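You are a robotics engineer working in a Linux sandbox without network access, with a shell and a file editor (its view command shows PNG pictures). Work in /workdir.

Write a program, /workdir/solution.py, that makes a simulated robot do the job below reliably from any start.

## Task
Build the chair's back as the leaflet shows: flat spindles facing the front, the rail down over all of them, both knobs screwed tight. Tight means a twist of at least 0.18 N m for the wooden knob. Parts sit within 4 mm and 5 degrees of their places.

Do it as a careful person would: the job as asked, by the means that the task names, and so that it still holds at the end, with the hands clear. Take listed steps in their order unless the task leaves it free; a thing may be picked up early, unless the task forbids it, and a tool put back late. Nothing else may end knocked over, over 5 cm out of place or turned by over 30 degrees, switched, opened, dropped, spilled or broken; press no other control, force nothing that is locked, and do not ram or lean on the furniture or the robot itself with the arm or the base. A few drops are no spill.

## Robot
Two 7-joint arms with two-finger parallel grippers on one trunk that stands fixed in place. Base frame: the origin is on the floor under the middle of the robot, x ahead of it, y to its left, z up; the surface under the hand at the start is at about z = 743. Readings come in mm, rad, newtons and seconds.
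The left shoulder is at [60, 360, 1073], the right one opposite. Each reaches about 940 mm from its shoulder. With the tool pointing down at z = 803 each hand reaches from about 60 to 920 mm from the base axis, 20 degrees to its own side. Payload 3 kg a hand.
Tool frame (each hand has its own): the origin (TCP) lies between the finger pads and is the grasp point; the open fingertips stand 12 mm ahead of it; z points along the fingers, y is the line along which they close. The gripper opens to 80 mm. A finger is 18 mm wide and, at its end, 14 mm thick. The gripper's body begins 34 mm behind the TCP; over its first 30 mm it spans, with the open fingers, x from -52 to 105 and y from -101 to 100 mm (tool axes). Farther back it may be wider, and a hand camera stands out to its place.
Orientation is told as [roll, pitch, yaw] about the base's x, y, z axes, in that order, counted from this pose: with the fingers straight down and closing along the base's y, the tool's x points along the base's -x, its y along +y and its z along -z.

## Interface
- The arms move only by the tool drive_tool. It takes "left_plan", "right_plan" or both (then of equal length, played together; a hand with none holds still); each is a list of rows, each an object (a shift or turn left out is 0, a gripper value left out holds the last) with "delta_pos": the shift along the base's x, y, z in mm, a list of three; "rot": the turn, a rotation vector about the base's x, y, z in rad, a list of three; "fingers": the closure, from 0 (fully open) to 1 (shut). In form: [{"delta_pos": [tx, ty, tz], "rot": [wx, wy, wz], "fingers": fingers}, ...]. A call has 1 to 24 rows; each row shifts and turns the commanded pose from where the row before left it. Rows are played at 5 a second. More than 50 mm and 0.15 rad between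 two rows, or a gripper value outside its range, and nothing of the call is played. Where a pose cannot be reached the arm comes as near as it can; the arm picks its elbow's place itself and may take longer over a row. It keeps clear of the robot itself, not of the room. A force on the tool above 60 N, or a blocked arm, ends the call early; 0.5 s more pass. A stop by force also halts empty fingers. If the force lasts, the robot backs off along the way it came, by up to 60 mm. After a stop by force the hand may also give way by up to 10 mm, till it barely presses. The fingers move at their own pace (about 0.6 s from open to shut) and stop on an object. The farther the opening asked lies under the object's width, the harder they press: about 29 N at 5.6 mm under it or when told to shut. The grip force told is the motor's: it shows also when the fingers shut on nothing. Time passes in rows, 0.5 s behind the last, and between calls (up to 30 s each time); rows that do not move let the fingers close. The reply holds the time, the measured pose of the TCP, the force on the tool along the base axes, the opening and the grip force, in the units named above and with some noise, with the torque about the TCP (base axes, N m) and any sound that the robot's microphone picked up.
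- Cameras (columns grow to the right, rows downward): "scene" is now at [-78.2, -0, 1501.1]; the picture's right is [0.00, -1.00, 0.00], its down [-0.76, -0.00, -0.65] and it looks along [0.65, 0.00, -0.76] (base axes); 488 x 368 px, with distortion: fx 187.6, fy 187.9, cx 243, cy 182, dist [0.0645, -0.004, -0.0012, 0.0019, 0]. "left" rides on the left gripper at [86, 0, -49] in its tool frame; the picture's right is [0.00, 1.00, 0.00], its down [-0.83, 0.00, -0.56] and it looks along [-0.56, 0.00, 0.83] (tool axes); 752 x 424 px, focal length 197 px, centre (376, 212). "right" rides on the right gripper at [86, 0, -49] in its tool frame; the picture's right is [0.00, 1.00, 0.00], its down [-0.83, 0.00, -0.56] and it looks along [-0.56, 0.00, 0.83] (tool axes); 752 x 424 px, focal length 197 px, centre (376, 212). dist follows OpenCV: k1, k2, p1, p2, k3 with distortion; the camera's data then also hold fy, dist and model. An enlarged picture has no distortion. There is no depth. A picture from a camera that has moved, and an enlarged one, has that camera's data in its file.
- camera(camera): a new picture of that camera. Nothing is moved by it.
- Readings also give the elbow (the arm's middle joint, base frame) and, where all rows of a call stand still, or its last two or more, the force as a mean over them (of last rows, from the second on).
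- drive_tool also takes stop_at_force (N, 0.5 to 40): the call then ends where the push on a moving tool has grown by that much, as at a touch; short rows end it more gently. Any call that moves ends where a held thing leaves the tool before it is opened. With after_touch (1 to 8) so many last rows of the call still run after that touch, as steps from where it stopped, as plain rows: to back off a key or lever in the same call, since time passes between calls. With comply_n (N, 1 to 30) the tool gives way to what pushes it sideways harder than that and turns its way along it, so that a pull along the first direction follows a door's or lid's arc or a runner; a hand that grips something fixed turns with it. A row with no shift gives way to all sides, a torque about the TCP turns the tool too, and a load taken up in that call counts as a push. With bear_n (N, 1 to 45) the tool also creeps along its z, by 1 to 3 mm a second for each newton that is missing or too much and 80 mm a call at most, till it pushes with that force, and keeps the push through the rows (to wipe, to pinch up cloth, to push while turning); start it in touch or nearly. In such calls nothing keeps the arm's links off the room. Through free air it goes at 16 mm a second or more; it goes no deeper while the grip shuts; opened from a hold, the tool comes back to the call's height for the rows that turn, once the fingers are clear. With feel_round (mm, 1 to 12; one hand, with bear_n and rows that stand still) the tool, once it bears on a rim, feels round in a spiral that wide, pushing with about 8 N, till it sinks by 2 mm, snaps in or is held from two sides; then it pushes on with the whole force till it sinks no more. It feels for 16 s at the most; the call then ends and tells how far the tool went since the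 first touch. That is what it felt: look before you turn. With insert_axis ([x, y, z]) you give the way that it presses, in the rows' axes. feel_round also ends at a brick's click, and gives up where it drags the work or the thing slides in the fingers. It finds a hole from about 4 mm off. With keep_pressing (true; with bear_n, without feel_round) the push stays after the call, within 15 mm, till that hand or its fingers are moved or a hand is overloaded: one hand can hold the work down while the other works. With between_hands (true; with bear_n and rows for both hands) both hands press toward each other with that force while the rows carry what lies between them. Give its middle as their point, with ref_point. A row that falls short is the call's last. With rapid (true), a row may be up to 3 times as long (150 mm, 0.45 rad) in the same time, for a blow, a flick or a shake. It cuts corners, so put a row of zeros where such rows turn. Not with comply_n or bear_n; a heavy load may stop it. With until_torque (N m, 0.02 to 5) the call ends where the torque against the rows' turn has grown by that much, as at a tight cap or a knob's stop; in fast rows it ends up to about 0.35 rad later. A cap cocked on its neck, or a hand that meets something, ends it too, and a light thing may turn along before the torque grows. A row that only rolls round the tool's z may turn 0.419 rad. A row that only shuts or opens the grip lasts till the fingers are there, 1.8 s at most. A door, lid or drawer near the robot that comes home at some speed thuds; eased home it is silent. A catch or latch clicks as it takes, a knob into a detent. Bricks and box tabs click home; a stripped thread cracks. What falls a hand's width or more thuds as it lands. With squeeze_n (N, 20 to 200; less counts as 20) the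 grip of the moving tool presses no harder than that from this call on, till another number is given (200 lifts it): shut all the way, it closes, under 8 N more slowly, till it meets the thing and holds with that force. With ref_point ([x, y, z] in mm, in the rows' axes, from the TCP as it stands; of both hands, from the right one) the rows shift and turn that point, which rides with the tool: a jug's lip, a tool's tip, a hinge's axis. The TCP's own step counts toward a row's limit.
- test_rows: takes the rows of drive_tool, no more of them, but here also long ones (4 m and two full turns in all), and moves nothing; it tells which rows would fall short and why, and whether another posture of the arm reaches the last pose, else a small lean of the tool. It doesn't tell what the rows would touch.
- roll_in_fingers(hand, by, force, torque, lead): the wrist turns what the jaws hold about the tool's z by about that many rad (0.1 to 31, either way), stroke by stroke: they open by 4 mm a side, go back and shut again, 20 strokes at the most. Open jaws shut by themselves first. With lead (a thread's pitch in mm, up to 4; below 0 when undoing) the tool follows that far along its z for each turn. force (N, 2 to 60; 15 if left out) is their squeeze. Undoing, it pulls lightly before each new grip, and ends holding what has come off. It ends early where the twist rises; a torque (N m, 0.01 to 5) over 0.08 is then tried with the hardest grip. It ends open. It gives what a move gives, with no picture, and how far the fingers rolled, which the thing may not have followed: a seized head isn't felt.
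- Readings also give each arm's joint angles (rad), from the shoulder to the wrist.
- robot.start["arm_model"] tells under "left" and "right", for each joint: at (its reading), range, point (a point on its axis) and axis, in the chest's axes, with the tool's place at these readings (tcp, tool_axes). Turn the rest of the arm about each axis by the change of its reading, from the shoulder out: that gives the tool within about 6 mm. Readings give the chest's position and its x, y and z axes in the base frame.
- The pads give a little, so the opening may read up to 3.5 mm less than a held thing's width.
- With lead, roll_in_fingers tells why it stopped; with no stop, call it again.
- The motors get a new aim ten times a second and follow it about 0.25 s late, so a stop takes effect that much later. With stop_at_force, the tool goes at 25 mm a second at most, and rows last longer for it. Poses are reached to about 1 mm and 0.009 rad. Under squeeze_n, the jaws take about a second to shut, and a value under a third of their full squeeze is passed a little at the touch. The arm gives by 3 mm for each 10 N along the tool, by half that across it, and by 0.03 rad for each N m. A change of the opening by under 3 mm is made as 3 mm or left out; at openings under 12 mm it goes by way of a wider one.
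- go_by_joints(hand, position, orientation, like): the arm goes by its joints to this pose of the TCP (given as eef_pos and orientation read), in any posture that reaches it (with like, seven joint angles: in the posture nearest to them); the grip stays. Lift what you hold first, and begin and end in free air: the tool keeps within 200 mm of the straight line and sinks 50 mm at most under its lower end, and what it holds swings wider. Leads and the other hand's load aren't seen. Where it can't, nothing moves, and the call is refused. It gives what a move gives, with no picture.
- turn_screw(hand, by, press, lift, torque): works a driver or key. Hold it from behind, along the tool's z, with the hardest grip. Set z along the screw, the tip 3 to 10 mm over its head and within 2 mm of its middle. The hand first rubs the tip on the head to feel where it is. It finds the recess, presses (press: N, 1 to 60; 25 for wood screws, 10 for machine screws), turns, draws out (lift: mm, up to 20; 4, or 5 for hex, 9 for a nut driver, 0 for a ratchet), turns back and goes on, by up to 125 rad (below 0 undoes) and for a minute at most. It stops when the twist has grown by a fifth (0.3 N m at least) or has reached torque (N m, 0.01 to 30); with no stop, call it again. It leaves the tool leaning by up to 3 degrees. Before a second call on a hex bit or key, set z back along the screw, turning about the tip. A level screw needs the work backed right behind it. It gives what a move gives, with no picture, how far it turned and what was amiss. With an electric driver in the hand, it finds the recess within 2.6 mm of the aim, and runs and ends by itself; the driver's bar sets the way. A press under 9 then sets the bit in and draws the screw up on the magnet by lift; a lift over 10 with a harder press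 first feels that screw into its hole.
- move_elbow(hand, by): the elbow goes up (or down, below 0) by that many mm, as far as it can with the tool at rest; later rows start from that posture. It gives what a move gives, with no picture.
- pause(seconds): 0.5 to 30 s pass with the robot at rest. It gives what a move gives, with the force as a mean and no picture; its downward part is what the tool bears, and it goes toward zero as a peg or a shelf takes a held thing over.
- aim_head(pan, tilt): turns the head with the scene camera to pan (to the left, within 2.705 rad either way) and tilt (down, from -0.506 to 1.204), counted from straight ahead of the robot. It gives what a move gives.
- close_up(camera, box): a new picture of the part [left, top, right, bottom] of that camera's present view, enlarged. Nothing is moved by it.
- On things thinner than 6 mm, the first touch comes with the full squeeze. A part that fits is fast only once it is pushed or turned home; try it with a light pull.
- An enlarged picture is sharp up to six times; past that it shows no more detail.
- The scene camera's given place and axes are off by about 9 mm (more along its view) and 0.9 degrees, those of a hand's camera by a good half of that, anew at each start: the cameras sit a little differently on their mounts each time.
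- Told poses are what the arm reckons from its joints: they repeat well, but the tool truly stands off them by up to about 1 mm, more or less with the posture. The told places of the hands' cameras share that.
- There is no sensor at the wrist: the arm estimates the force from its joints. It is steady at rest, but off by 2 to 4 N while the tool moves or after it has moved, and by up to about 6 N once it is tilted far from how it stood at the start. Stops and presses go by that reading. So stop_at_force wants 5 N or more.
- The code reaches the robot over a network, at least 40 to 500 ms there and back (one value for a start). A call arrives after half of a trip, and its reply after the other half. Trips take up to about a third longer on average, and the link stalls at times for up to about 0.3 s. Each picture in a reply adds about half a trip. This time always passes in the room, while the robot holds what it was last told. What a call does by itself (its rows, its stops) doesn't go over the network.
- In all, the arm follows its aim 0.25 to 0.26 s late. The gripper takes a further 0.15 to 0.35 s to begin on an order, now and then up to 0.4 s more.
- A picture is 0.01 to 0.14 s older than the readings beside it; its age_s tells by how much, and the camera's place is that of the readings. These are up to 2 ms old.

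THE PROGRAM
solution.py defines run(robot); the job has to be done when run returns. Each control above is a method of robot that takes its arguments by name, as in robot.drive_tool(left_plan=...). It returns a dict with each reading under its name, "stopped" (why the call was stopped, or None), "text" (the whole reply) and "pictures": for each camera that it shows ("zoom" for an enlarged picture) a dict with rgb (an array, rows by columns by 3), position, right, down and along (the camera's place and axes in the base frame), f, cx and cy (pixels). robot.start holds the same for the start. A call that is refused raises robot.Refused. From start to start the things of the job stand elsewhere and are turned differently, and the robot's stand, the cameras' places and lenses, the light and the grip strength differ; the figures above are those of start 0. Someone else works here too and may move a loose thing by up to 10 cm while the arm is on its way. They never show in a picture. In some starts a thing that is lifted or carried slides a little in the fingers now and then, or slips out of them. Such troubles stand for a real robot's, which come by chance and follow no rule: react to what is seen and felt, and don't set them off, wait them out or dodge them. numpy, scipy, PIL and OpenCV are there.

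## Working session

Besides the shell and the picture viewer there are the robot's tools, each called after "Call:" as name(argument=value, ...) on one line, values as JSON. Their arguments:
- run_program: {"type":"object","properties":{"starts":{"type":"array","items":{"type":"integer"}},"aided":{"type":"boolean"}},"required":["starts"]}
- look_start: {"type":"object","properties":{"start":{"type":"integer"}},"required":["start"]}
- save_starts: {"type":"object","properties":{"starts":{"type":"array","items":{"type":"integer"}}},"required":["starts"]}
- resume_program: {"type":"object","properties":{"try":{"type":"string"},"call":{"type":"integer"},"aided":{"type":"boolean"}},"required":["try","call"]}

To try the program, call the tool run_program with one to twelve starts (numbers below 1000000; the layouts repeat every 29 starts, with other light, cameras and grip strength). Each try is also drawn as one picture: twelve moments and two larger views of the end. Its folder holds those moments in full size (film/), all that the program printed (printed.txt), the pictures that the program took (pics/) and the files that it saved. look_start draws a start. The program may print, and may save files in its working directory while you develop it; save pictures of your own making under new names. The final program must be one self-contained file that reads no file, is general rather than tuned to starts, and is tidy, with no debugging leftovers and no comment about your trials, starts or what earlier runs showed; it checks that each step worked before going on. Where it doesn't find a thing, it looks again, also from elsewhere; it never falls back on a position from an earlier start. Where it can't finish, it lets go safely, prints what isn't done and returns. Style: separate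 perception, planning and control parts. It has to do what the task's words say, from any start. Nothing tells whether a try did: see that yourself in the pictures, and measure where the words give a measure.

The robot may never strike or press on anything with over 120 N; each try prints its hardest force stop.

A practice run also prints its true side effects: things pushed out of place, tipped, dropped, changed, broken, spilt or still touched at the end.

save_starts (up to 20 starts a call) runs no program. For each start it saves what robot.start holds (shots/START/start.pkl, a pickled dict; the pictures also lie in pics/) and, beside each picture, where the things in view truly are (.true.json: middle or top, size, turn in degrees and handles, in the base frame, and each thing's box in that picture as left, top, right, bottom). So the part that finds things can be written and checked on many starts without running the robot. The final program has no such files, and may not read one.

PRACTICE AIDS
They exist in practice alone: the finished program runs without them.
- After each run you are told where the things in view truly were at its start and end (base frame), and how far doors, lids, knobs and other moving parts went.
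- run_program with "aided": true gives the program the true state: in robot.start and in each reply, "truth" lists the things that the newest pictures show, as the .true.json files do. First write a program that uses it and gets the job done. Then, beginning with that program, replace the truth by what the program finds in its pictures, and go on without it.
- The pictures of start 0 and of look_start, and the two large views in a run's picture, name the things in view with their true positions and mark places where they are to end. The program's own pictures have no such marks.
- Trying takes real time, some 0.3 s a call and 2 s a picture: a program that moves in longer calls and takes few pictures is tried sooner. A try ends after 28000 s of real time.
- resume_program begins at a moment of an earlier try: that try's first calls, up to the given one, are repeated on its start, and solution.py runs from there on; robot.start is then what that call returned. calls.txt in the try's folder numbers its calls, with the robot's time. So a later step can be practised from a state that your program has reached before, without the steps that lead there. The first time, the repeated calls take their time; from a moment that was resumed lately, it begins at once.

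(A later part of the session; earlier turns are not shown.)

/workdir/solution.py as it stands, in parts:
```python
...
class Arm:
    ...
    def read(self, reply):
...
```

Call:
run_program(starts=[1451,1452,1453,1455,1457,1459,1471,1472,1474,1475,1477,1478])

```text
start 1451: the program ran to its end; ended at 913 s after 539 calls; force stops 0; side effects: none; picture: runs/044_start1451/film.png
truly, at the start (base frame, mm): chair seat middle [617.0, -65.0, 859.0], turned -95.0 degrees; round spindle middle [547.0, -385.0, 847.0], turned -83.0 degrees; flat spindle middle [738.0, -363.0, 847.0], turned -107.0 degrees; round spindle middle [595.0, -379.0, 847.0], turned -83.0 degrees; flat spindle middle [785.0, -357.0, 847.0], turned -83.0 degrees; round spindle middle [642.0, -374.0, 847.0], turned -83.0 degrees; flat spindle middle [833.0, -351.0, 847.0], turned -59.0 degrees; round spindle middle [690.0, -368.0, 847.0], turned -83.0 degrees; top rail middle [643.0, 241.0, 761.0], turned -1.0 degrees; wooden knob middle [569.0, 361.0, 757.0], turned -80.0 degrees; wooden knob middle [702.0, 333.0, 757.0], turned -90.0 degrees; leaflet middle [971.0, 281.0, 875.0], turned -87.0 degrees
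truly, at the end (base frame, mm): chair seat middle [617.0, -66.0, 859.0], turned -95.0 degrees; round spindle middle [756.0, 54.0, 847.0], turned -80.0 degrees; flat spindle middle [767.0, -79.0, 847.0], turned -94.0 degrees; round spindle middle [768.0, -35.0, 847.0], turned -80.0 degrees; flat spindle middle [749.0, -166.0, 847.0], turned -95.0 degrees; round spindle middle [760.0, -123.0, 847.0], turned -80.0 degrees; flat spindle middle [764.0, 9.0, 847.0], turned -95.0 degrees; round spindle middle [732.0, -209.0, 847.0], turned -80.0 degrees; top rail middle [739.0, -77.0, 946.0], turned -95.0 degrees; wooden knob middle [710.0, -253.0, 978.0], turned -108.0 degrees; wooden knob middle [742.0, 102.0, 978.0], turned -130.0 degrees
A knob is down on the rail and holds a twist of about 0.70 N m.
Looking again: the knob is not where it was.
A knob is down on the rail and holds a twist of about 0.34 N m.
The chair's back is built.

start 1452: the program ran to its end; ended at 1005 s after 510 calls; force stops 0; side effects: none; picture: runs/044_start1452/film.png
truly, at the start (base frame, mm): chair seat middle [425.0, -68.0, 849.0], turned -4.0 degrees; round spindle middle [252.0, -364.0, 837.0], turned -91.0 degrees; flat spindle middle [444.0, -367.0, 837.0], turned -115.0 degrees; round spindle middle [300.0, -365.0, 837.0], turned -91.0 degrees; flat spindle middle [492.0, -367.0, 837.0], turned -91.0 degrees; round spindle middle [348.0, -365.0, 837.0], turned -91.0 degrees; flat spindle middle [572.0, -427.0, 738.0], turned -92.0 degrees; round spindle middle [396.0, -366.0, 837.0], turned -91.0 degrees; top rail middle [418.0, 201.0, 750.0], turned -3.0 degrees; wooden knob middle [331.0, 290.0, 746.0], turned 40.0 degrees; wooden knob middle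 [504.0, 350.0, 746.0], turned -85.0 degrees; spindle block middle [396.0, -366.0, 750.0], turned -1.0 degrees; leaflet middle [801.0, 345.0, 865.0], turned -90.0 degrees
truly, at the end (base frame, mm): chair seat middle [425.0, -67.0, 849.0], turned -4.0 degrees; round spindle middle [480.0, 77.0, 837.0], turned -124.0 degrees; flat spindle middle [436.0, 82.0, 837.0], turned -4.0 degrees; round spindle middle [392.0, 83.0, 837.0], turned -79.0 degrees; flat spindle middle [348.0, 79.0, 837.0], turned -5.0 degrees; round spindle middle [303.0, 70.0, 837.0], turned -35.0 degrees; flat spindle middle [523.0, 66.0, 837.0], turned 175.0 degrees; round spindle middle [566.0, 50.0, 837.0], turned -32.0 degrees; top rail middle [434.0, 55.0, 935.0], turned -4.0 degrees; wooden knob middle [256.0, 55.0, 967.0], turned 8.0 degrees; wooden knob middle [611.0, 28.0, 967.0], turned -108.0 degrees
Looking again: the views of the seat do not agree.
A knob is down on the rail and holds a twist of about 0.34 N m.
A knob is down on the rail and holds a twist of about 0.43 N m.
The chair's back is built.

start 1453: the program ran to its end; ended at 817 s after 448 calls; force stops 0; side effects: none; picture: runs/044_start1453/film.png
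truly, at the start (base frame, mm): chair seat middle [476.0, 17.0, 859.0], turned 6.0 degrees; round spindle middle [332.0, -255.0, 847.0], turned -83.0 degrees; flat spindle middle [523.0, -232.0, 847.0], turned -107.0 degrees; round spindle middle [380.0, -249.0, 847.0], turned -83.0 degrees; flat spindle middle [571.0, -227.0, 847.0], turned -83.0 degrees; round spindle middle [428.0, -244.0, 847.0], turned -83.0 degrees; flat spindle middle [785.0, -239.0, 749.0], turned -176.0 degrees; round spindle middle [475.0, -238.0, 847.0], turned -83.0 degrees; top rail middle [479.0, 282.0, 761.0], turned -2.0 degrees; wooden knob middle [372.0, 407.0, 757.0], turned 14.0 degrees; wooden knob middle [514.0, 372.0, 757.0], turned -88.0 degrees; spindle block middle [475.0, -238.0, 760.0], turned 7.0 degrees; leaflet middle [800.0, 414.0, 876.0], turned -88.0 degrees
truly, at the end (base frame, mm): chair seat middle [474.0, 18.0, 859.0], turned 6.0 degrees; round spindle middle [591.0, 159.0, 847.0], turned -114.0 degrees; flat spindle middle [458.0, 167.0, 847.0], turned 7.0 degrees; round spindle middle [502.0, 170.0, 847.0], turned -99.0 degrees; flat spindle middle [371.0, 148.0, 847.0], turned 6.0 degrees; round spindle middle [329.0, 130.0, 847.0], turned -84.0 degrees; flat spindle middle [546.0, 167.0, 847.0], turned -175.0 degrees; round spindle middle [414.0, 160.0, 847.0], turned -84.0 degrees; top rail middle [461.0, 140.0, 946.0], turned 6.0 degrees; wooden knob middle [285.0, 107.0, 978.0], turned -38.0 degrees; wooden knob middle [639.0, 146.0, 978.0], turned -112.0 degrees
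A knob is down on the rail and holds a twist of about 0.31 N m.
A knob is down on the rail and holds a twist of about 0.33 N m.
The chair's back is built.

start 1455: the program ran to its end; ended at 943 s after 542 calls; force stops 0; side effects: none; picture: runs/044_start1455/film.png
truly, at the start (base frame, mm): chair seat middle [620.0, -131.0, 861.0], turned -7.0 degrees; round spindle middle [364.0, -376.0, 849.0], turned -92.0 degrees; flat spindle middle [556.0, -382.0, 849.0], turned -116.0 degrees; round spindle middle [412.0, -378.0, 849.0], turned -92.0 degrees; flat spindle middle [604.0, -384.0, 849.0], turned -92.0 degrees; round spindle middle [460.0, -379.0, 849.0], turned -92.0 degrees; flat spindle middle [755.0, -482.0, 750.0], turned -174.0 degrees; round spindle middle [508.0, -381.0, 849.0], turned -92.0 degrees; top rail middle [609.0, 130.0, 762.0], turned -7.0 degrees; wooden knob middle [458.0, 273.0, 758.0], turned 139.0 degrees; wooden knob middle [727.0, 241.0, 758.0], turned -161.0 degrees
truly, at the end (base frame, mm): chair seat middle [620.0, -131.0, 861.0], turned -7.0 degrees; round spindle middle [767.0, -21.0, 849.0], turned 25.0 degrees; flat spindle middle [639.0, 18.0, 849.0], turned -7.0 degrees; round spindle middle [682.0, 10.0, 849.0], turned -97.0 degrees; flat spindle middle [725.0, -3.0, 849.0], turned -7.0 degrees; round spindle middle [595.0, 20.0, 849.0], turned -82.0 degrees; flat spindle middle [550.0, 18.0, 849.0], turned 173.0 degrees; round spindle middle [505.0, 11.0, 849.0], turned -96.0 degrees; top rail middle [635.0, -9.0, 947.0], turned -7.0 degrees; wooden knob middle [457.0, -1.0, 979.0], turned 112.0 degrees; wooden knob middle [810.0, -45.0, 979.0], turned 71.0 degrees
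A knob is down on the rail and holds a twist of about 0.41 N m.
A knob is down on the rail and holds a twist of about 0.39 N m.
Looking again: a flat spindle had turned.
The chair's back is built.

start 1457: the program ran to its end; ended at 879 s after 492 calls; force stops 0; side effects: none; picture: runs/044_start1457/film.png
truly, at the start (base frame, mm): chair seat middle [602.0, 31.0, 851.0], turned -83.0 degrees; round spindle middle [452.0, -336.0, 839.0], turned -76.0 degrees; flat spindle middle [638.0, -288.0, 839.0], turned -100.0 degrees; round spindle middle [499.0, -324.0, 839.0], turned -76.0 degrees; flat spindle middle [685.0, -276.0, 839.0], turned -76.0 degrees; round spindle middle [545.0, -312.0, 839.0], turned -76.0 degrees; flat spindle middle [719.0, -339.0, 741.0], turned 126.0 degrees; round spindle middle [592.0, -300.0, 839.0], turned -76.0 degrees; top rail middle [566.0, 323.0, 753.0], turned 2.0 degrees; wooden knob middle [419.0, 410.0, 749.0], turned 124.0 degrees; wooden knob middle [552.0, 466.0, 749.0], turned -98.0 degrees; spindle block middle [592.0, -300.0, 752.0], turned 14.0 degrees; leaflet middle [877.0, 446.0, 868.0], turned -85.0 degrees
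truly, at the end (base frame, mm): chair seat middle [602.0, 30.0, 851.0], turned -83.0 degrees; round spindle middle [711.0, 178.0, 839.0], turned -172.0 degrees; flat spindle middle [752.0, -39.0, 839.0], turned -80.0 degrees; round spindle middle [743.0, 93.0, 839.0], turned -67.0 degrees; flat spindle middle [751.0, 50.0, 839.0], turned -81.0 degrees; round spindle middle [754.0, 6.0, 839.0], turned -66.0 degrees; flat spindle middle [729.0, 135.0, 839.0], turned -83.0 degrees; round spindle middle [745.0, -84.0, 839.0], turned -68.0 degrees; top rail middle [724.0, 46.0, 938.0], turned -83.0 degrees; wooden knob middle [733.0, -132.0, 970.0], turned 127.0 degrees; wooden knob middle [687.0, 221.0, 970.0], turned -135.0 degrees
A knob is down on the rail and holds a twist of about 0.42 N m.
A knob is down on the rail and holds a twist of about 0.33 N m.
The chair's back is built.

start 1459: the program ran to its end; ended at 863 s after 489 calls; force stops 0; side effects: none; picture: runs/044_start1459/film.png
truly, at the start (base frame, mm): chair seat middle [527.0, 175.0, 850.0], turned -179.0 degrees; round spindle middle [310.0, -63.0, 838.0], turned -101.0 degrees; flat spindle middle [498.0, -101.0, 838.0], turned -125.0 degrees; round spindle middle [357.0, -73.0, 838.0], turned -101.0 degrees; flat spindle middle [545.0, -110.0, 838.0], turned -101.0 degrees; round spindle middle [404.0, -82.0, 838.0], turned -101.0 degrees; flat spindle middle [838.0, 31.0, 739.0], turned 44.0 degrees; round spindle middle [451.0, -92.0, 838.0], turned -101.0 degrees; top rail middle [528.0, 511.0, 751.0], turned 170.0 degrees; wooden knob middle [542.0, 659.0, 747.0], turned -94.0 degrees; wooden knob middle [514.0, 611.0, 747.0], turned -96.0 degrees; spindle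 block middle [451.0, -92.0, 751.0], turned -11.0 degrees
truly, at the end (base frame, mm): chair seat middle [538.0, 152.0, 850.0], turned 176.0 degrees; round spindle middle [398.0, 33.0, 838.0], turned -94.0 degrees; flat spindle middle [441.0, 18.0, 838.0], turned -5.0 degrees; round spindle middle [661.0, 15.0, 838.0], turned -64.0 degrees; flat spindle middle [528.0, 2.0, 838.0], turned 177.0 degrees; round spindle middle [572.0, 1.0, 838.0], turned -109.0 degrees; flat spindle middle [616.0, 6.0, 838.0], turned -4.0 degrees; round spindle middle [484.0, 7.0, 838.0], turned -79.0 degrees; top rail middle [530.0, 28.0, 936.0], turned 176.0 degrees; wooden knob middle [708.0, 31.0, 968.0], turned -131.0 degrees; wooden knob middle [353.0, 55.0, 968.0], turned -124.0 degrees
A knob is down on the rail and holds a twist of about 0.49 N m.
A knob is down on the rail and holds a twist of about 0.35 N m.
The chair's back is built.

start 1471: the program ran to its end; ended at 1271 s after 610 calls; force stops 0; side effects: none; picture: runs/044_start1471/film.png
truly, at the start (base frame, mm): chair seat middle [557.0, -15.0, 861.0], turned 169.0 degrees; round spindle middle [381.0, -354.0, 849.0], turned -76.0 degrees; flat spindle middle [567.0, -306.0, 849.0], turned -100.0 degrees; round spindle middle [428.0, -342.0, 849.0], turned -76.0 degrees; flat spindle middle [614.0, -294.0, 849.0], turned -76.0 degrees; round spindle middle [474.0, -330.0, 849.0], turned -76.0 degrees; flat spindle middle [660.0, -282.0, 849.0], turned -52.0 degrees; round spindle middle [521.0, -318.0, 849.0], turned -76.0 degrees; top rail middle [494.0, 297.0, 762.0], turned 3.0 degrees; wooden knob middle [363.0, 424.0, 758.0], turned -91.0 degrees; wooden knob middle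 [480.0, 414.0, 758.0], turned -126.0 degrees; spindle block middle [521.0, -318.0, 762.0], turned 14.0 degrees
truly, at the end (base frame, mm): chair seat middle [556.0, -15.0, 861.0], turned 169.0 degrees; round spindle middle [661.0, -166.0, 849.0], turned -146.0 degrees; flat spindle middle [443.0, -136.0, 849.0], turned -12.0 degrees; round spindle middle [402.0, -115.0, 849.0], turned -101.0 degrees; flat spindle middle [527.0, -163.0, 849.0], turned -11.0 degrees; round spindle middle [485.0, -152.0, 849.0], turned -86.0 degrees; flat spindle middle [616.0, -170.0, 849.0], turned -10.0 degrees; round spindle middle [571.0, -169.0, 849.0], turned -86.0 degrees; top rail middle [533.0, -136.0, 947.0], turned 169.0 degrees; wooden knob middle [710.0, -157.0, 979.0], turned 128.0 degrees; wooden knob middle [361.0, -88.0, 979.0], turned -176.0 degrees
Looking again: the knob is not where it was.
A knob is down on the rail and holds a twist of about 0.45 N m.
Looking again: the knob has slipped out of the left hand.
Looking again: the knob has not stayed where it was put.
A knob is down on the rail and holds a twist of about 0.40 N m.
The chair's back is built.

start 1472: the program ran to its end; ended at 870 s after 526 calls; force stops 0; side effects: none; picture: runs/044_start1472/film.png
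truly, at the start (base frame, mm): chair seat middle [543.0, -8.0, 861.0], turned 0.0 degrees; round spindle middle [408.0, -419.0, 849.0], turned -71.0 degrees; flat spindle middle [589.0, -355.0, 849.0], turned -95.0 degrees; round spindle middle [453.0, -403.0, 849.0], turned -71.0 degrees; flat spindle middle [634.0, -339.0, 849.0], turned -71.0 degrees; round spindle middle [498.0, -387.0, 849.0], turned -71.0 degrees; flat spindle middle [837.0, -211.0, 750.0], turned 0.0 degrees; round spindle middle [543.0, -371.0, 849.0], turned -71.0 degrees; top rail middle [521.0, 245.0, 762.0], turned 6.0 degrees; wooden knob middle [343.0, 333.0, 758.0], turned 150.0 degrees; wooden knob middle [416.0, 352.0, 758.0], turned -80.0 degrees; spindle block middle [543.0, -371.0, 762.0], turned 19.0 degrees
truly, at the end (base frame, mm): chair seat middle [539.0, -3.0, 861.0], turned 1.0 degrees; round spindle middle [670.0, 127.0, 849.0], turned -119.0 degrees; flat spindle middle [538.0, 148.0, 849.0], turned 1.0 degrees; round spindle middle [582.0, 146.0, 849.0], turned -59.0 degrees; flat spindle middle [626.0, 139.0, 849.0], turned 1.0 degrees; round spindle middle [406.0, 123.0, 849.0], turned -74.0 degrees; flat spindle middle [450.0, 136.0, 849.0], turned -178.0 degrees; round spindle middle [494.0, 144.0, 849.0], turned -29.0 degrees; top rail middle [538.0, 120.0, 947.0], turned 1.0 degrees; wooden knob middle [716.0, 109.0, 979.0], turned 69.0 degrees; wooden knob middle [360.0, 104.0, 979.0], turned -117.0 degrees
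Looking again: the round spindle has slipped out of the right hand.
A knob is down on the rail and holds a twist of about 0.40 N m.
A knob is down on the rail and holds a twist of about 0.48 N m.
The chair's back is built.

start 1474: the program ran to its end; ended at 840 s after 523 calls; force stops 0; side effects: none; picture: runs/044_start1474/film.png
truly, at the start (base frame, mm): chair seat middle [623.0, -184.0, 854.0], turned 176.0 degrees; round spindle middle [239.0, -398.0, 842.0], turned -99.0 degrees; flat spindle middle [429.0, -427.0, 842.0], turned -123.0 degrees; round spindle middle [287.0, -405.0, 842.0], turned -99.0 degrees; flat spindle middle [477.0, -434.0, 842.0], turned -99.0 degrees; round spindle middle [334.0, -412.0, 842.0], turned -99.0 degrees; flat spindle middle [591.0, -494.0, 743.0], turned -29.0 degrees; round spindle middle [382.0, -420.0, 842.0], turned -99.0 degrees; top rail middle [462.0, 119.0, 755.0], turned -10.0 degrees; wooden knob middle [450.0, 262.0, 751.0], turned -119.0 degrees; wooden knob middle [639.0, 263.0, 751.0], turned -120.0 degrees; spindle block middle [382.0, -420.0, 755.0], turned -9.0 degrees; leaflet middle [820.0, 233.0, 870.0], turned -99.0 degrees
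truly, at the end (base frame, mm): chair seat middle [622.0, -184.0, 854.0], turned 176.0 degrees; round spindle middle [746.0, -319.0, 842.0], turned -93.0 degrees; flat spindle middle [613.0, -334.0, 842.0], turned 178.0 degrees; round spindle middle [657.0, -334.0, 842.0], turned -63.0 degrees; flat spindle middle [526.0, -318.0, 842.0], turned 178.0 degrees; round spindle middle [569.0, -329.0, 842.0], turned -62.0 degrees; flat spindle middle [702.0, -330.0, 842.0], turned 177.0 degrees; round spindle middle [483.0, -303.0, 842.0], turned -108.0 degrees; top rail middle [615.0, -307.0, 940.0], turned 176.0 degrees; wooden knob middle [438.0, -282.0, 972.0], turned -156.0 degrees; wooden knob middle [793.0, -304.0, 972.0], turned 93.0 degrees
A knob is down on the rail and holds a twist of about 0.38 N m.
A knob is down on the rail and holds a twist of about 0.33 N m.
The chair's back is built.

start 1475: the program ran to its end; ended at 755 s after 461 calls; force stops 0; side effects: none; picture: runs/044_start1475/film.png
truly, at the start (base frame, mm): chair seat middle [500.0, -17.0, 860.0], turned -176.0 degrees; round spindle middle [371.0, -309.0, 848.0], turned -90.0 degrees; flat spindle middle [563.0, -309.0, 848.0], turned -114.0 degrees; round spindle middle [419.0, -309.0, 848.0], turned -90.0 degrees; flat spindle middle [611.0, -309.0, 848.0], turned -90.0 degrees; round spindle middle [467.0, -309.0, 848.0], turned -90.0 degrees; flat spindle middle [659.0, -309.0, 848.0], turned -66.0 degrees; round spindle middle [515.0, -309.0, 848.0], turned -90.0 degrees; top rail middle [535.0, 297.0, 761.0], turned -6.0 degrees; wooden knob middle [435.0, 418.0, 757.0], turned -116.0 degrees; wooden knob middle [605.0, 427.0, 757.0], turned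 -27.0 degrees; spindle block middle [515.0, -309.0, 761.0], turned 0.0 degrees
truly, at the end (base frame, mm): chair seat middle [501.0, -18.0, 860.0], turned -176.0 degrees; round spindle middle [641.0, -136.0, 848.0], turned -161.0 degrees; flat spindle middle [511.0, -168.0, 848.0], turned -176.0 degrees; round spindle middle [378.0, -155.0, 848.0], turned -116.0 degrees; flat spindle middle [598.0, -152.0, 848.0], turned -175.0 degrees; round spindle middle [467.0, -168.0, 848.0], turned -86.0 degrees; flat spindle middle [423.0, -164.0, 848.0], turned 3.0 degrees; round spindle middle [555.0, -162.0, 848.0], turned -86.0 degrees; top rail middle [509.0, -141.0, 946.0], turned -176.0 degrees; wooden knob middle [331.0, -139.0, 978.0], turned -161.0 degrees; wooden knob middle [686.0, -114.0, 978.0], turned -74.0 degrees
A knob is down on the rail and holds a twist of about 0.36 N m.
A knob is down on the rail and holds a twist of about 0.32 N m.
The chair's back is built.

start 1477: the program ran to its end; ended at 945 s after 480 calls; force stops 0; side effects: none; picture: runs/044_start1477/film.png
truly, at the start (base frame, mm): chair seat middle [606.0, -138.0, 858.0], turned 179.0 degrees; round spindle middle [384.0, -395.0, 846.0], turned -96.0 degrees; flat spindle middle [575.0, -415.0, 846.0], turned -120.0 degrees; round spindle middle [432.0, -400.0, 846.0], turned -96.0 degrees; flat spindle middle [623.0, -420.0, 846.0], turned -96.0 degrees; round spindle middle [480.0, -405.0, 846.0], turned -96.0 degrees; flat spindle middle [670.0, -425.0, 846.0], turned -72.0 degrees; round spindle middle [527.0, -410.0, 846.0], turned -96.0 degrees; top rail middle [533.0, 174.0, 760.0], turned -2.0 degrees; wooden knob middle [416.0, 284.0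, 756.0], turned 78.0 degrees; wooden knob middle [617.0, 293.0, 756.0], turned 57.0 degrees; spindle block middle [527.0, -410.0, 759.0], turned -6.0 degrees
truly, at the end (base frame, mm): chair seat middle [605.0, -138.0, 858.0], turned 179.0 degrees; round spindle middle [736.0, -267.0, 846.0], turned -150.0 degrees; flat spindle middle [604.0, -288.0, 846.0], turned -180.0 degrees; round spindle middle [648.0, -286.0, 846.0], turned -91.0 degrees; flat spindle middle [516.0, -277.0, 846.0], turned 180.0 degrees; round spindle middle [472.0, -264.0, 846.0], turned -105.0 degrees; flat spindle middle [692.0, -279.0, 846.0], turned 1.0 degrees; round spindle middle [560.0, -285.0, 846.0], turned -90.0 degrees; top rail middle [604.0, -261.0, 945.0], turned 179.0 degrees; wooden knob middle [426.0, -245.0, 977.0], turned 48.0 degrees; wooden knob middle [782.0, -249.0, 977.0], turned 26.0 degrees
A knob is down on the rail and holds a twist of about 0.32 N m.
A knob is down on the rail and holds a twist of about 0.32 N m.
The chair's back is built.

start 1478: the program ran to its end; ended at 968 s after 574 calls; force stops 0; side effects: none; picture: runs/044_start1478/film.png
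truly, at the start (base frame, mm): chair seat middle [531.0, 71.0, 864.0], turned -86.0 degrees; round spindle middle [385.0, -258.0, 852.0], turned -103.0 degrees; flat spindle middle [572.0, -301.0, 852.0], turned -127.0 degrees; round spindle middle [432.0, -269.0, 852.0], turned -103.0 degrees; flat spindle middle [619.0, -312.0, 852.0], turned -103.0 degrees; round spindle middle [479.0, -280.0, 852.0], turned -103.0 degrees; flat spindle middle [734.0, -263.0, 753.0], turned 174.0 degrees; round spindle middle [525.0, -291.0, 852.0], turned -103.0 degrees; top rail middle [486.0, 341.0, 765.0], turned 6.0 degrees; wooden knob middle [312.0, 436.0, 761.0], turned -36.0 degrees; wooden knob middle [486.0, 457.0, 761.0], turned -74.0 degrees; spindle block middle [525.0, -291.0, 765.0], turned -13.0 degrees; leaflet middle [807.0, 447.0, 880.0], turned -80.0 degrees
truly, at the end (base frame, mm): chair seat middle [545.0, 99.0, 864.0], turned -88.0 degrees; round spindle middle [691.0, 147.0, 852.0], turned -101.0 degrees; flat spindle middle [683.0, 191.0, 852.0], turned -89.0 degrees; round spindle middle [669.0, 234.0, 852.0], turned 31.0 degrees; flat spindle middle [688.0, 15.0, 852.0], turned -89.0 degrees; round spindle middle [694.0, 59.0, 852.0], turned -89.0 degrees; flat spindle middle [695.0, 103.0, 852.0], turned 92.0 degrees; round spindle middle [676.0, -30.0, 852.0], turned -89.0 degrees; top rail middle [668.0, 102.0, 950.0], turned -88.0 degrees; wooden knob middle [659.0, -76.0, 982.0], turned 173.0 degrees; wooden knob middle [649.0, 280.0, 982.0], turned -107.0 degrees
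Looking again: the right hand has missed the flat spindle.
Looking again: the round spindle has slipped out of the left hand.
A knob is down on the rail and holds a twist of about 0.40 N m.
A knob is down on the rail and holds a twist of about 0.36 N m.
The chair's back is built.
```

```bash
cd /workdir && ls -la solution.py && wc -l solution.py && python3 -c "import ast;ast.parse(open('solution.py').read());print('parses')" && grep -nE "open\(|imwrite|pickle|truth|np\.load|np\.save" solution.py | head; ls -d */ | head -30; ls -d */044* 2>/dev/null | head -20; cat dev/ends.py
```

```text
-rw-r--r-- 1 agent agent 129693 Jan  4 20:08 solution.py
2559 solution.py
parses
dev/
pics/
runs/
shots/
src/
src_016/
src_024/
src_030/
src_043/
src_044/
start0/
view/
runs/044_start1451
runs/044_start1452
runs/044_start1453
runs/044_start1455
runs/044_start1457
runs/044_start1459
runs/044_start1471
runs/044_start1472
runs/044_start1474
runs/044_start1475
runs/044_start1477
runs/044_start1478
import sys,cv2,numpy as np,glob
ims=[]
for r in sys.argv[1:]:
    im=cv2.imread(sorted(glob.glob('/workdir/runs/%s/film/*s.png'%r))[-1]); h,w=im.shape[:2]; im=cv2.resize(im[h//4:,w//8:-w//8],(400,300),interpolation=cv2.INTER_AREA); cv2.putText(im,r,(5,20),0,.6,(0,255,255),2); ims.append(im)
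while len(ims)%4: ims.append(0*ims[0])
cv2.imwrite('/workdir/view/a.png',np.vstack([np.hstack(ims[i:i+4]) for i in range(0,len(ims),4)]))
```

```bash
cd /workdir && python3 dev/ends.py $(ls runs | grep '^044_') && ls -la --time-style=full-iso runs/044_start1451 | head; for d in runs/044_*; do echo "== $d"; tail -n 6 $d/printed.txt; done
```

```text
total 1588
drwxr-xr-x   4 agent agent    4096 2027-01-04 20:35:49.288912957 +0000 .
drwxr-xr-x 136 agent agent    4096 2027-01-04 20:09:58.608847552 +0000 ..
-rw-r--r--   1 agent agent   11843 1970-01-01 00:00:00.000000000 +0000 calls.txt
drwxr-xr-x   2 agent agent    4096 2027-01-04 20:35:49.052912947 +0000 film
-rw-r--r--   1 agent agent 1439516 1970-01-01 00:00:00.000000000 +0000 film.png
drwxr-xr-x   2 agent agent   20480 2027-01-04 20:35:17.074570985 +0000 pics
-rw-r--r--   1 agent agent     200 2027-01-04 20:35:21.334916882 +0000 printed.txt
-rw-r--r--   1 agent agent  129693 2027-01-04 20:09:24.294333281 +0000 solution.py
== runs/044_start1451
A knob is down on the rail and holds a twist of about 0.70 N m.
Looking again: the knob is not where it was.
A knob is down on the rail and holds a twist of about 0.34 N m.
The chair's back is built.
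== runs/044_start1452
Looking again: the views of the seat do not agree.
A knob is down on the rail and holds a twist of about 0.34 N m.
A knob is down on the rail and holds a twist of about 0.43 N m.
The chair's back is built.
== runs/044_start1453
A knob is down on the rail and holds a twist of about 0.31 N m.
A knob is down on the rail and holds a twist of about 0.33 N m.
The chair's back is built.
== runs/044_start1455
A knob is down on the rail and holds a twist of about 0.41 N m.
A knob is down on the rail and holds a twist of about 0.39 N m.
Looking again: a flat spindle had turned.
The chair's back is built.
== runs/044_start1457
A knob is down on the rail and holds a twist of about 0.42 N m.
A knob is down on the rail and holds a twist of about 0.33 N m.
The chair's back is built.
== runs/044_start1459
A knob is down on the rail and holds a twist of about 0.49 N m.
A knob is down on the rail and holds a twist of about 0.35 N m.
The chair's back is built.
== runs/044_start1471
Looking again: the knob is not where it was.
A knob is down on the rail and holds a twist of about 0.45 N m.
Looking again: the knob has slipped out of the left hand.
Looking again: the knob has not stayed where it was put.
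A knob is down on the rail and holds a twist of about 0.40 N m.
The chair's back is built.
== runs/044_start1472
Looking again: the round spindle has slipped out of the right hand.
A knob is down on the rail and holds a twist of about 0.40 N m.
A knob is down on the rail and holds a twist of about 0.48 N m.
The chair's back is built.
== runs/044_start1474
A knob is down on the rail and holds a twist of about 0.38 N m.
A knob is down on the rail and holds a twist of about 0.33 N m.
The chair's back is built.
== runs/044_start1475
A knob is down on the rail and holds a twist of about 0.36 N m.
A knob is down on the rail and holds a twist of about 0.32 N m.
The chair's back is built.
== runs/044_start1477
A knob is down on the rail and holds a twist of about 0.32 N m.
A knob is down on the rail and holds a twist of about 0.32 N m.
The chair's back is built.
== runs/044_start1478
Looking again: the right hand has missed the flat spindle.
Looking again: the round spindle has slipped out of the left hand.
A knob is down on the rail and holds a twist of about 0.40 N m.
A knob is down on the rail and holds a twist of about 0.36 N m.
The chair's back is built.
```

View /workdir/view/a.png

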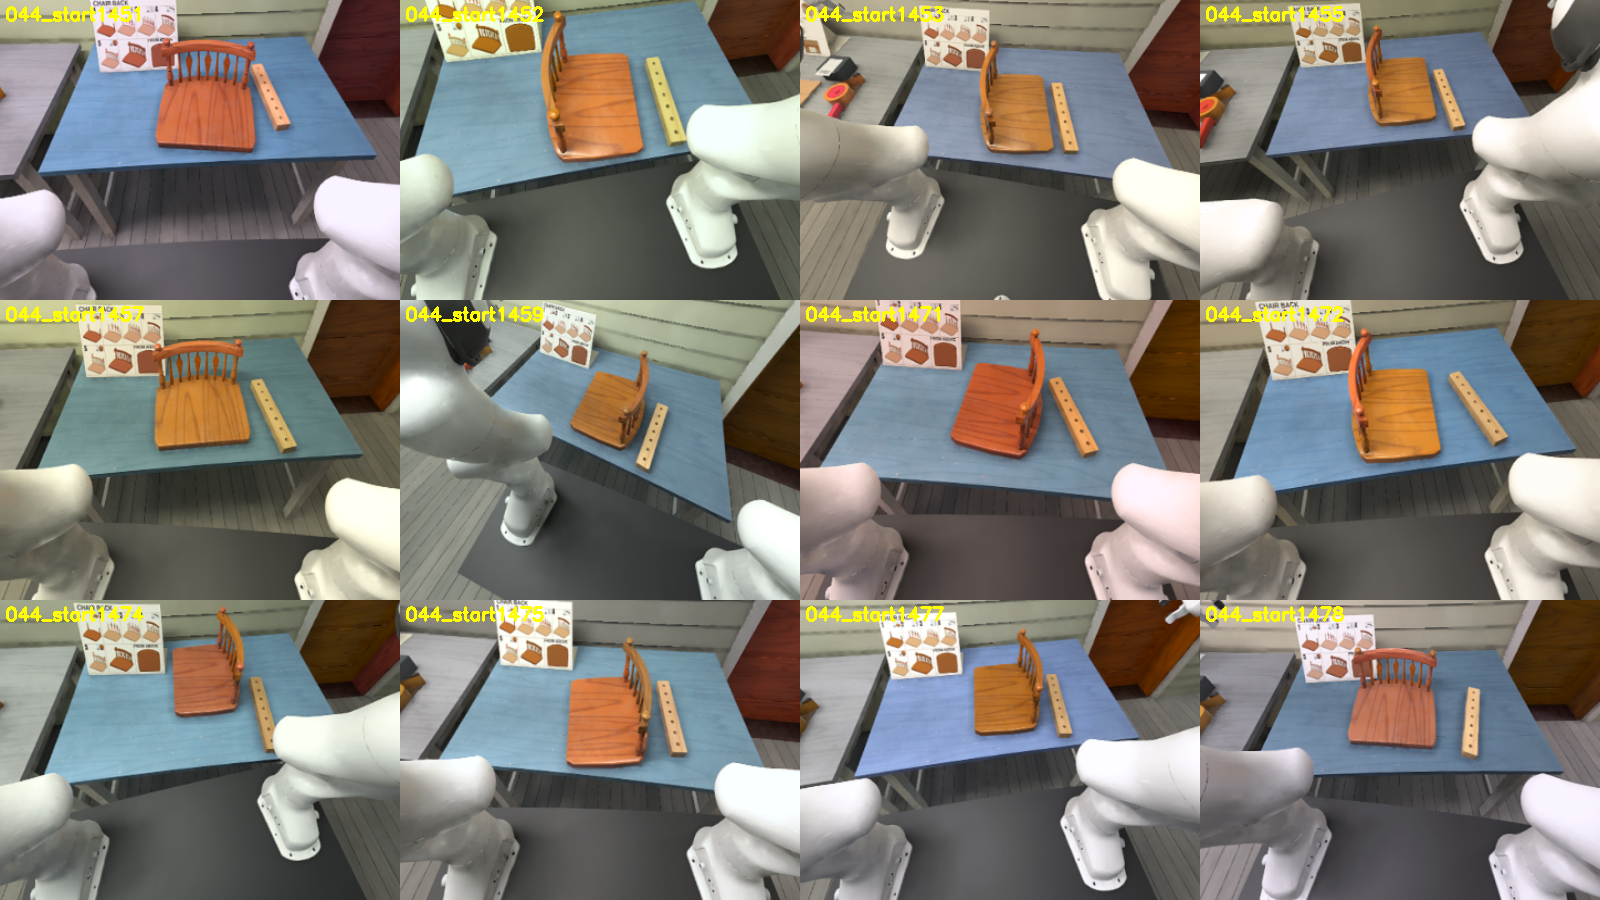

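```bash
cd /workdir && for d in runs/044_*; do cmp solution.py $d/solution.py && echo same $d; done
```

```text
same runs/044_start1451
same runs/044_start1452
same runs/044_start1453
same runs/044_start1455
same runs/044_start1457
same runs/044_start1459
same runs/044_start1471
same runs/044_start1472
same runs/044_start1474
same runs/044_start1475
same runs/044_start1477
same runs/044_start1478
```

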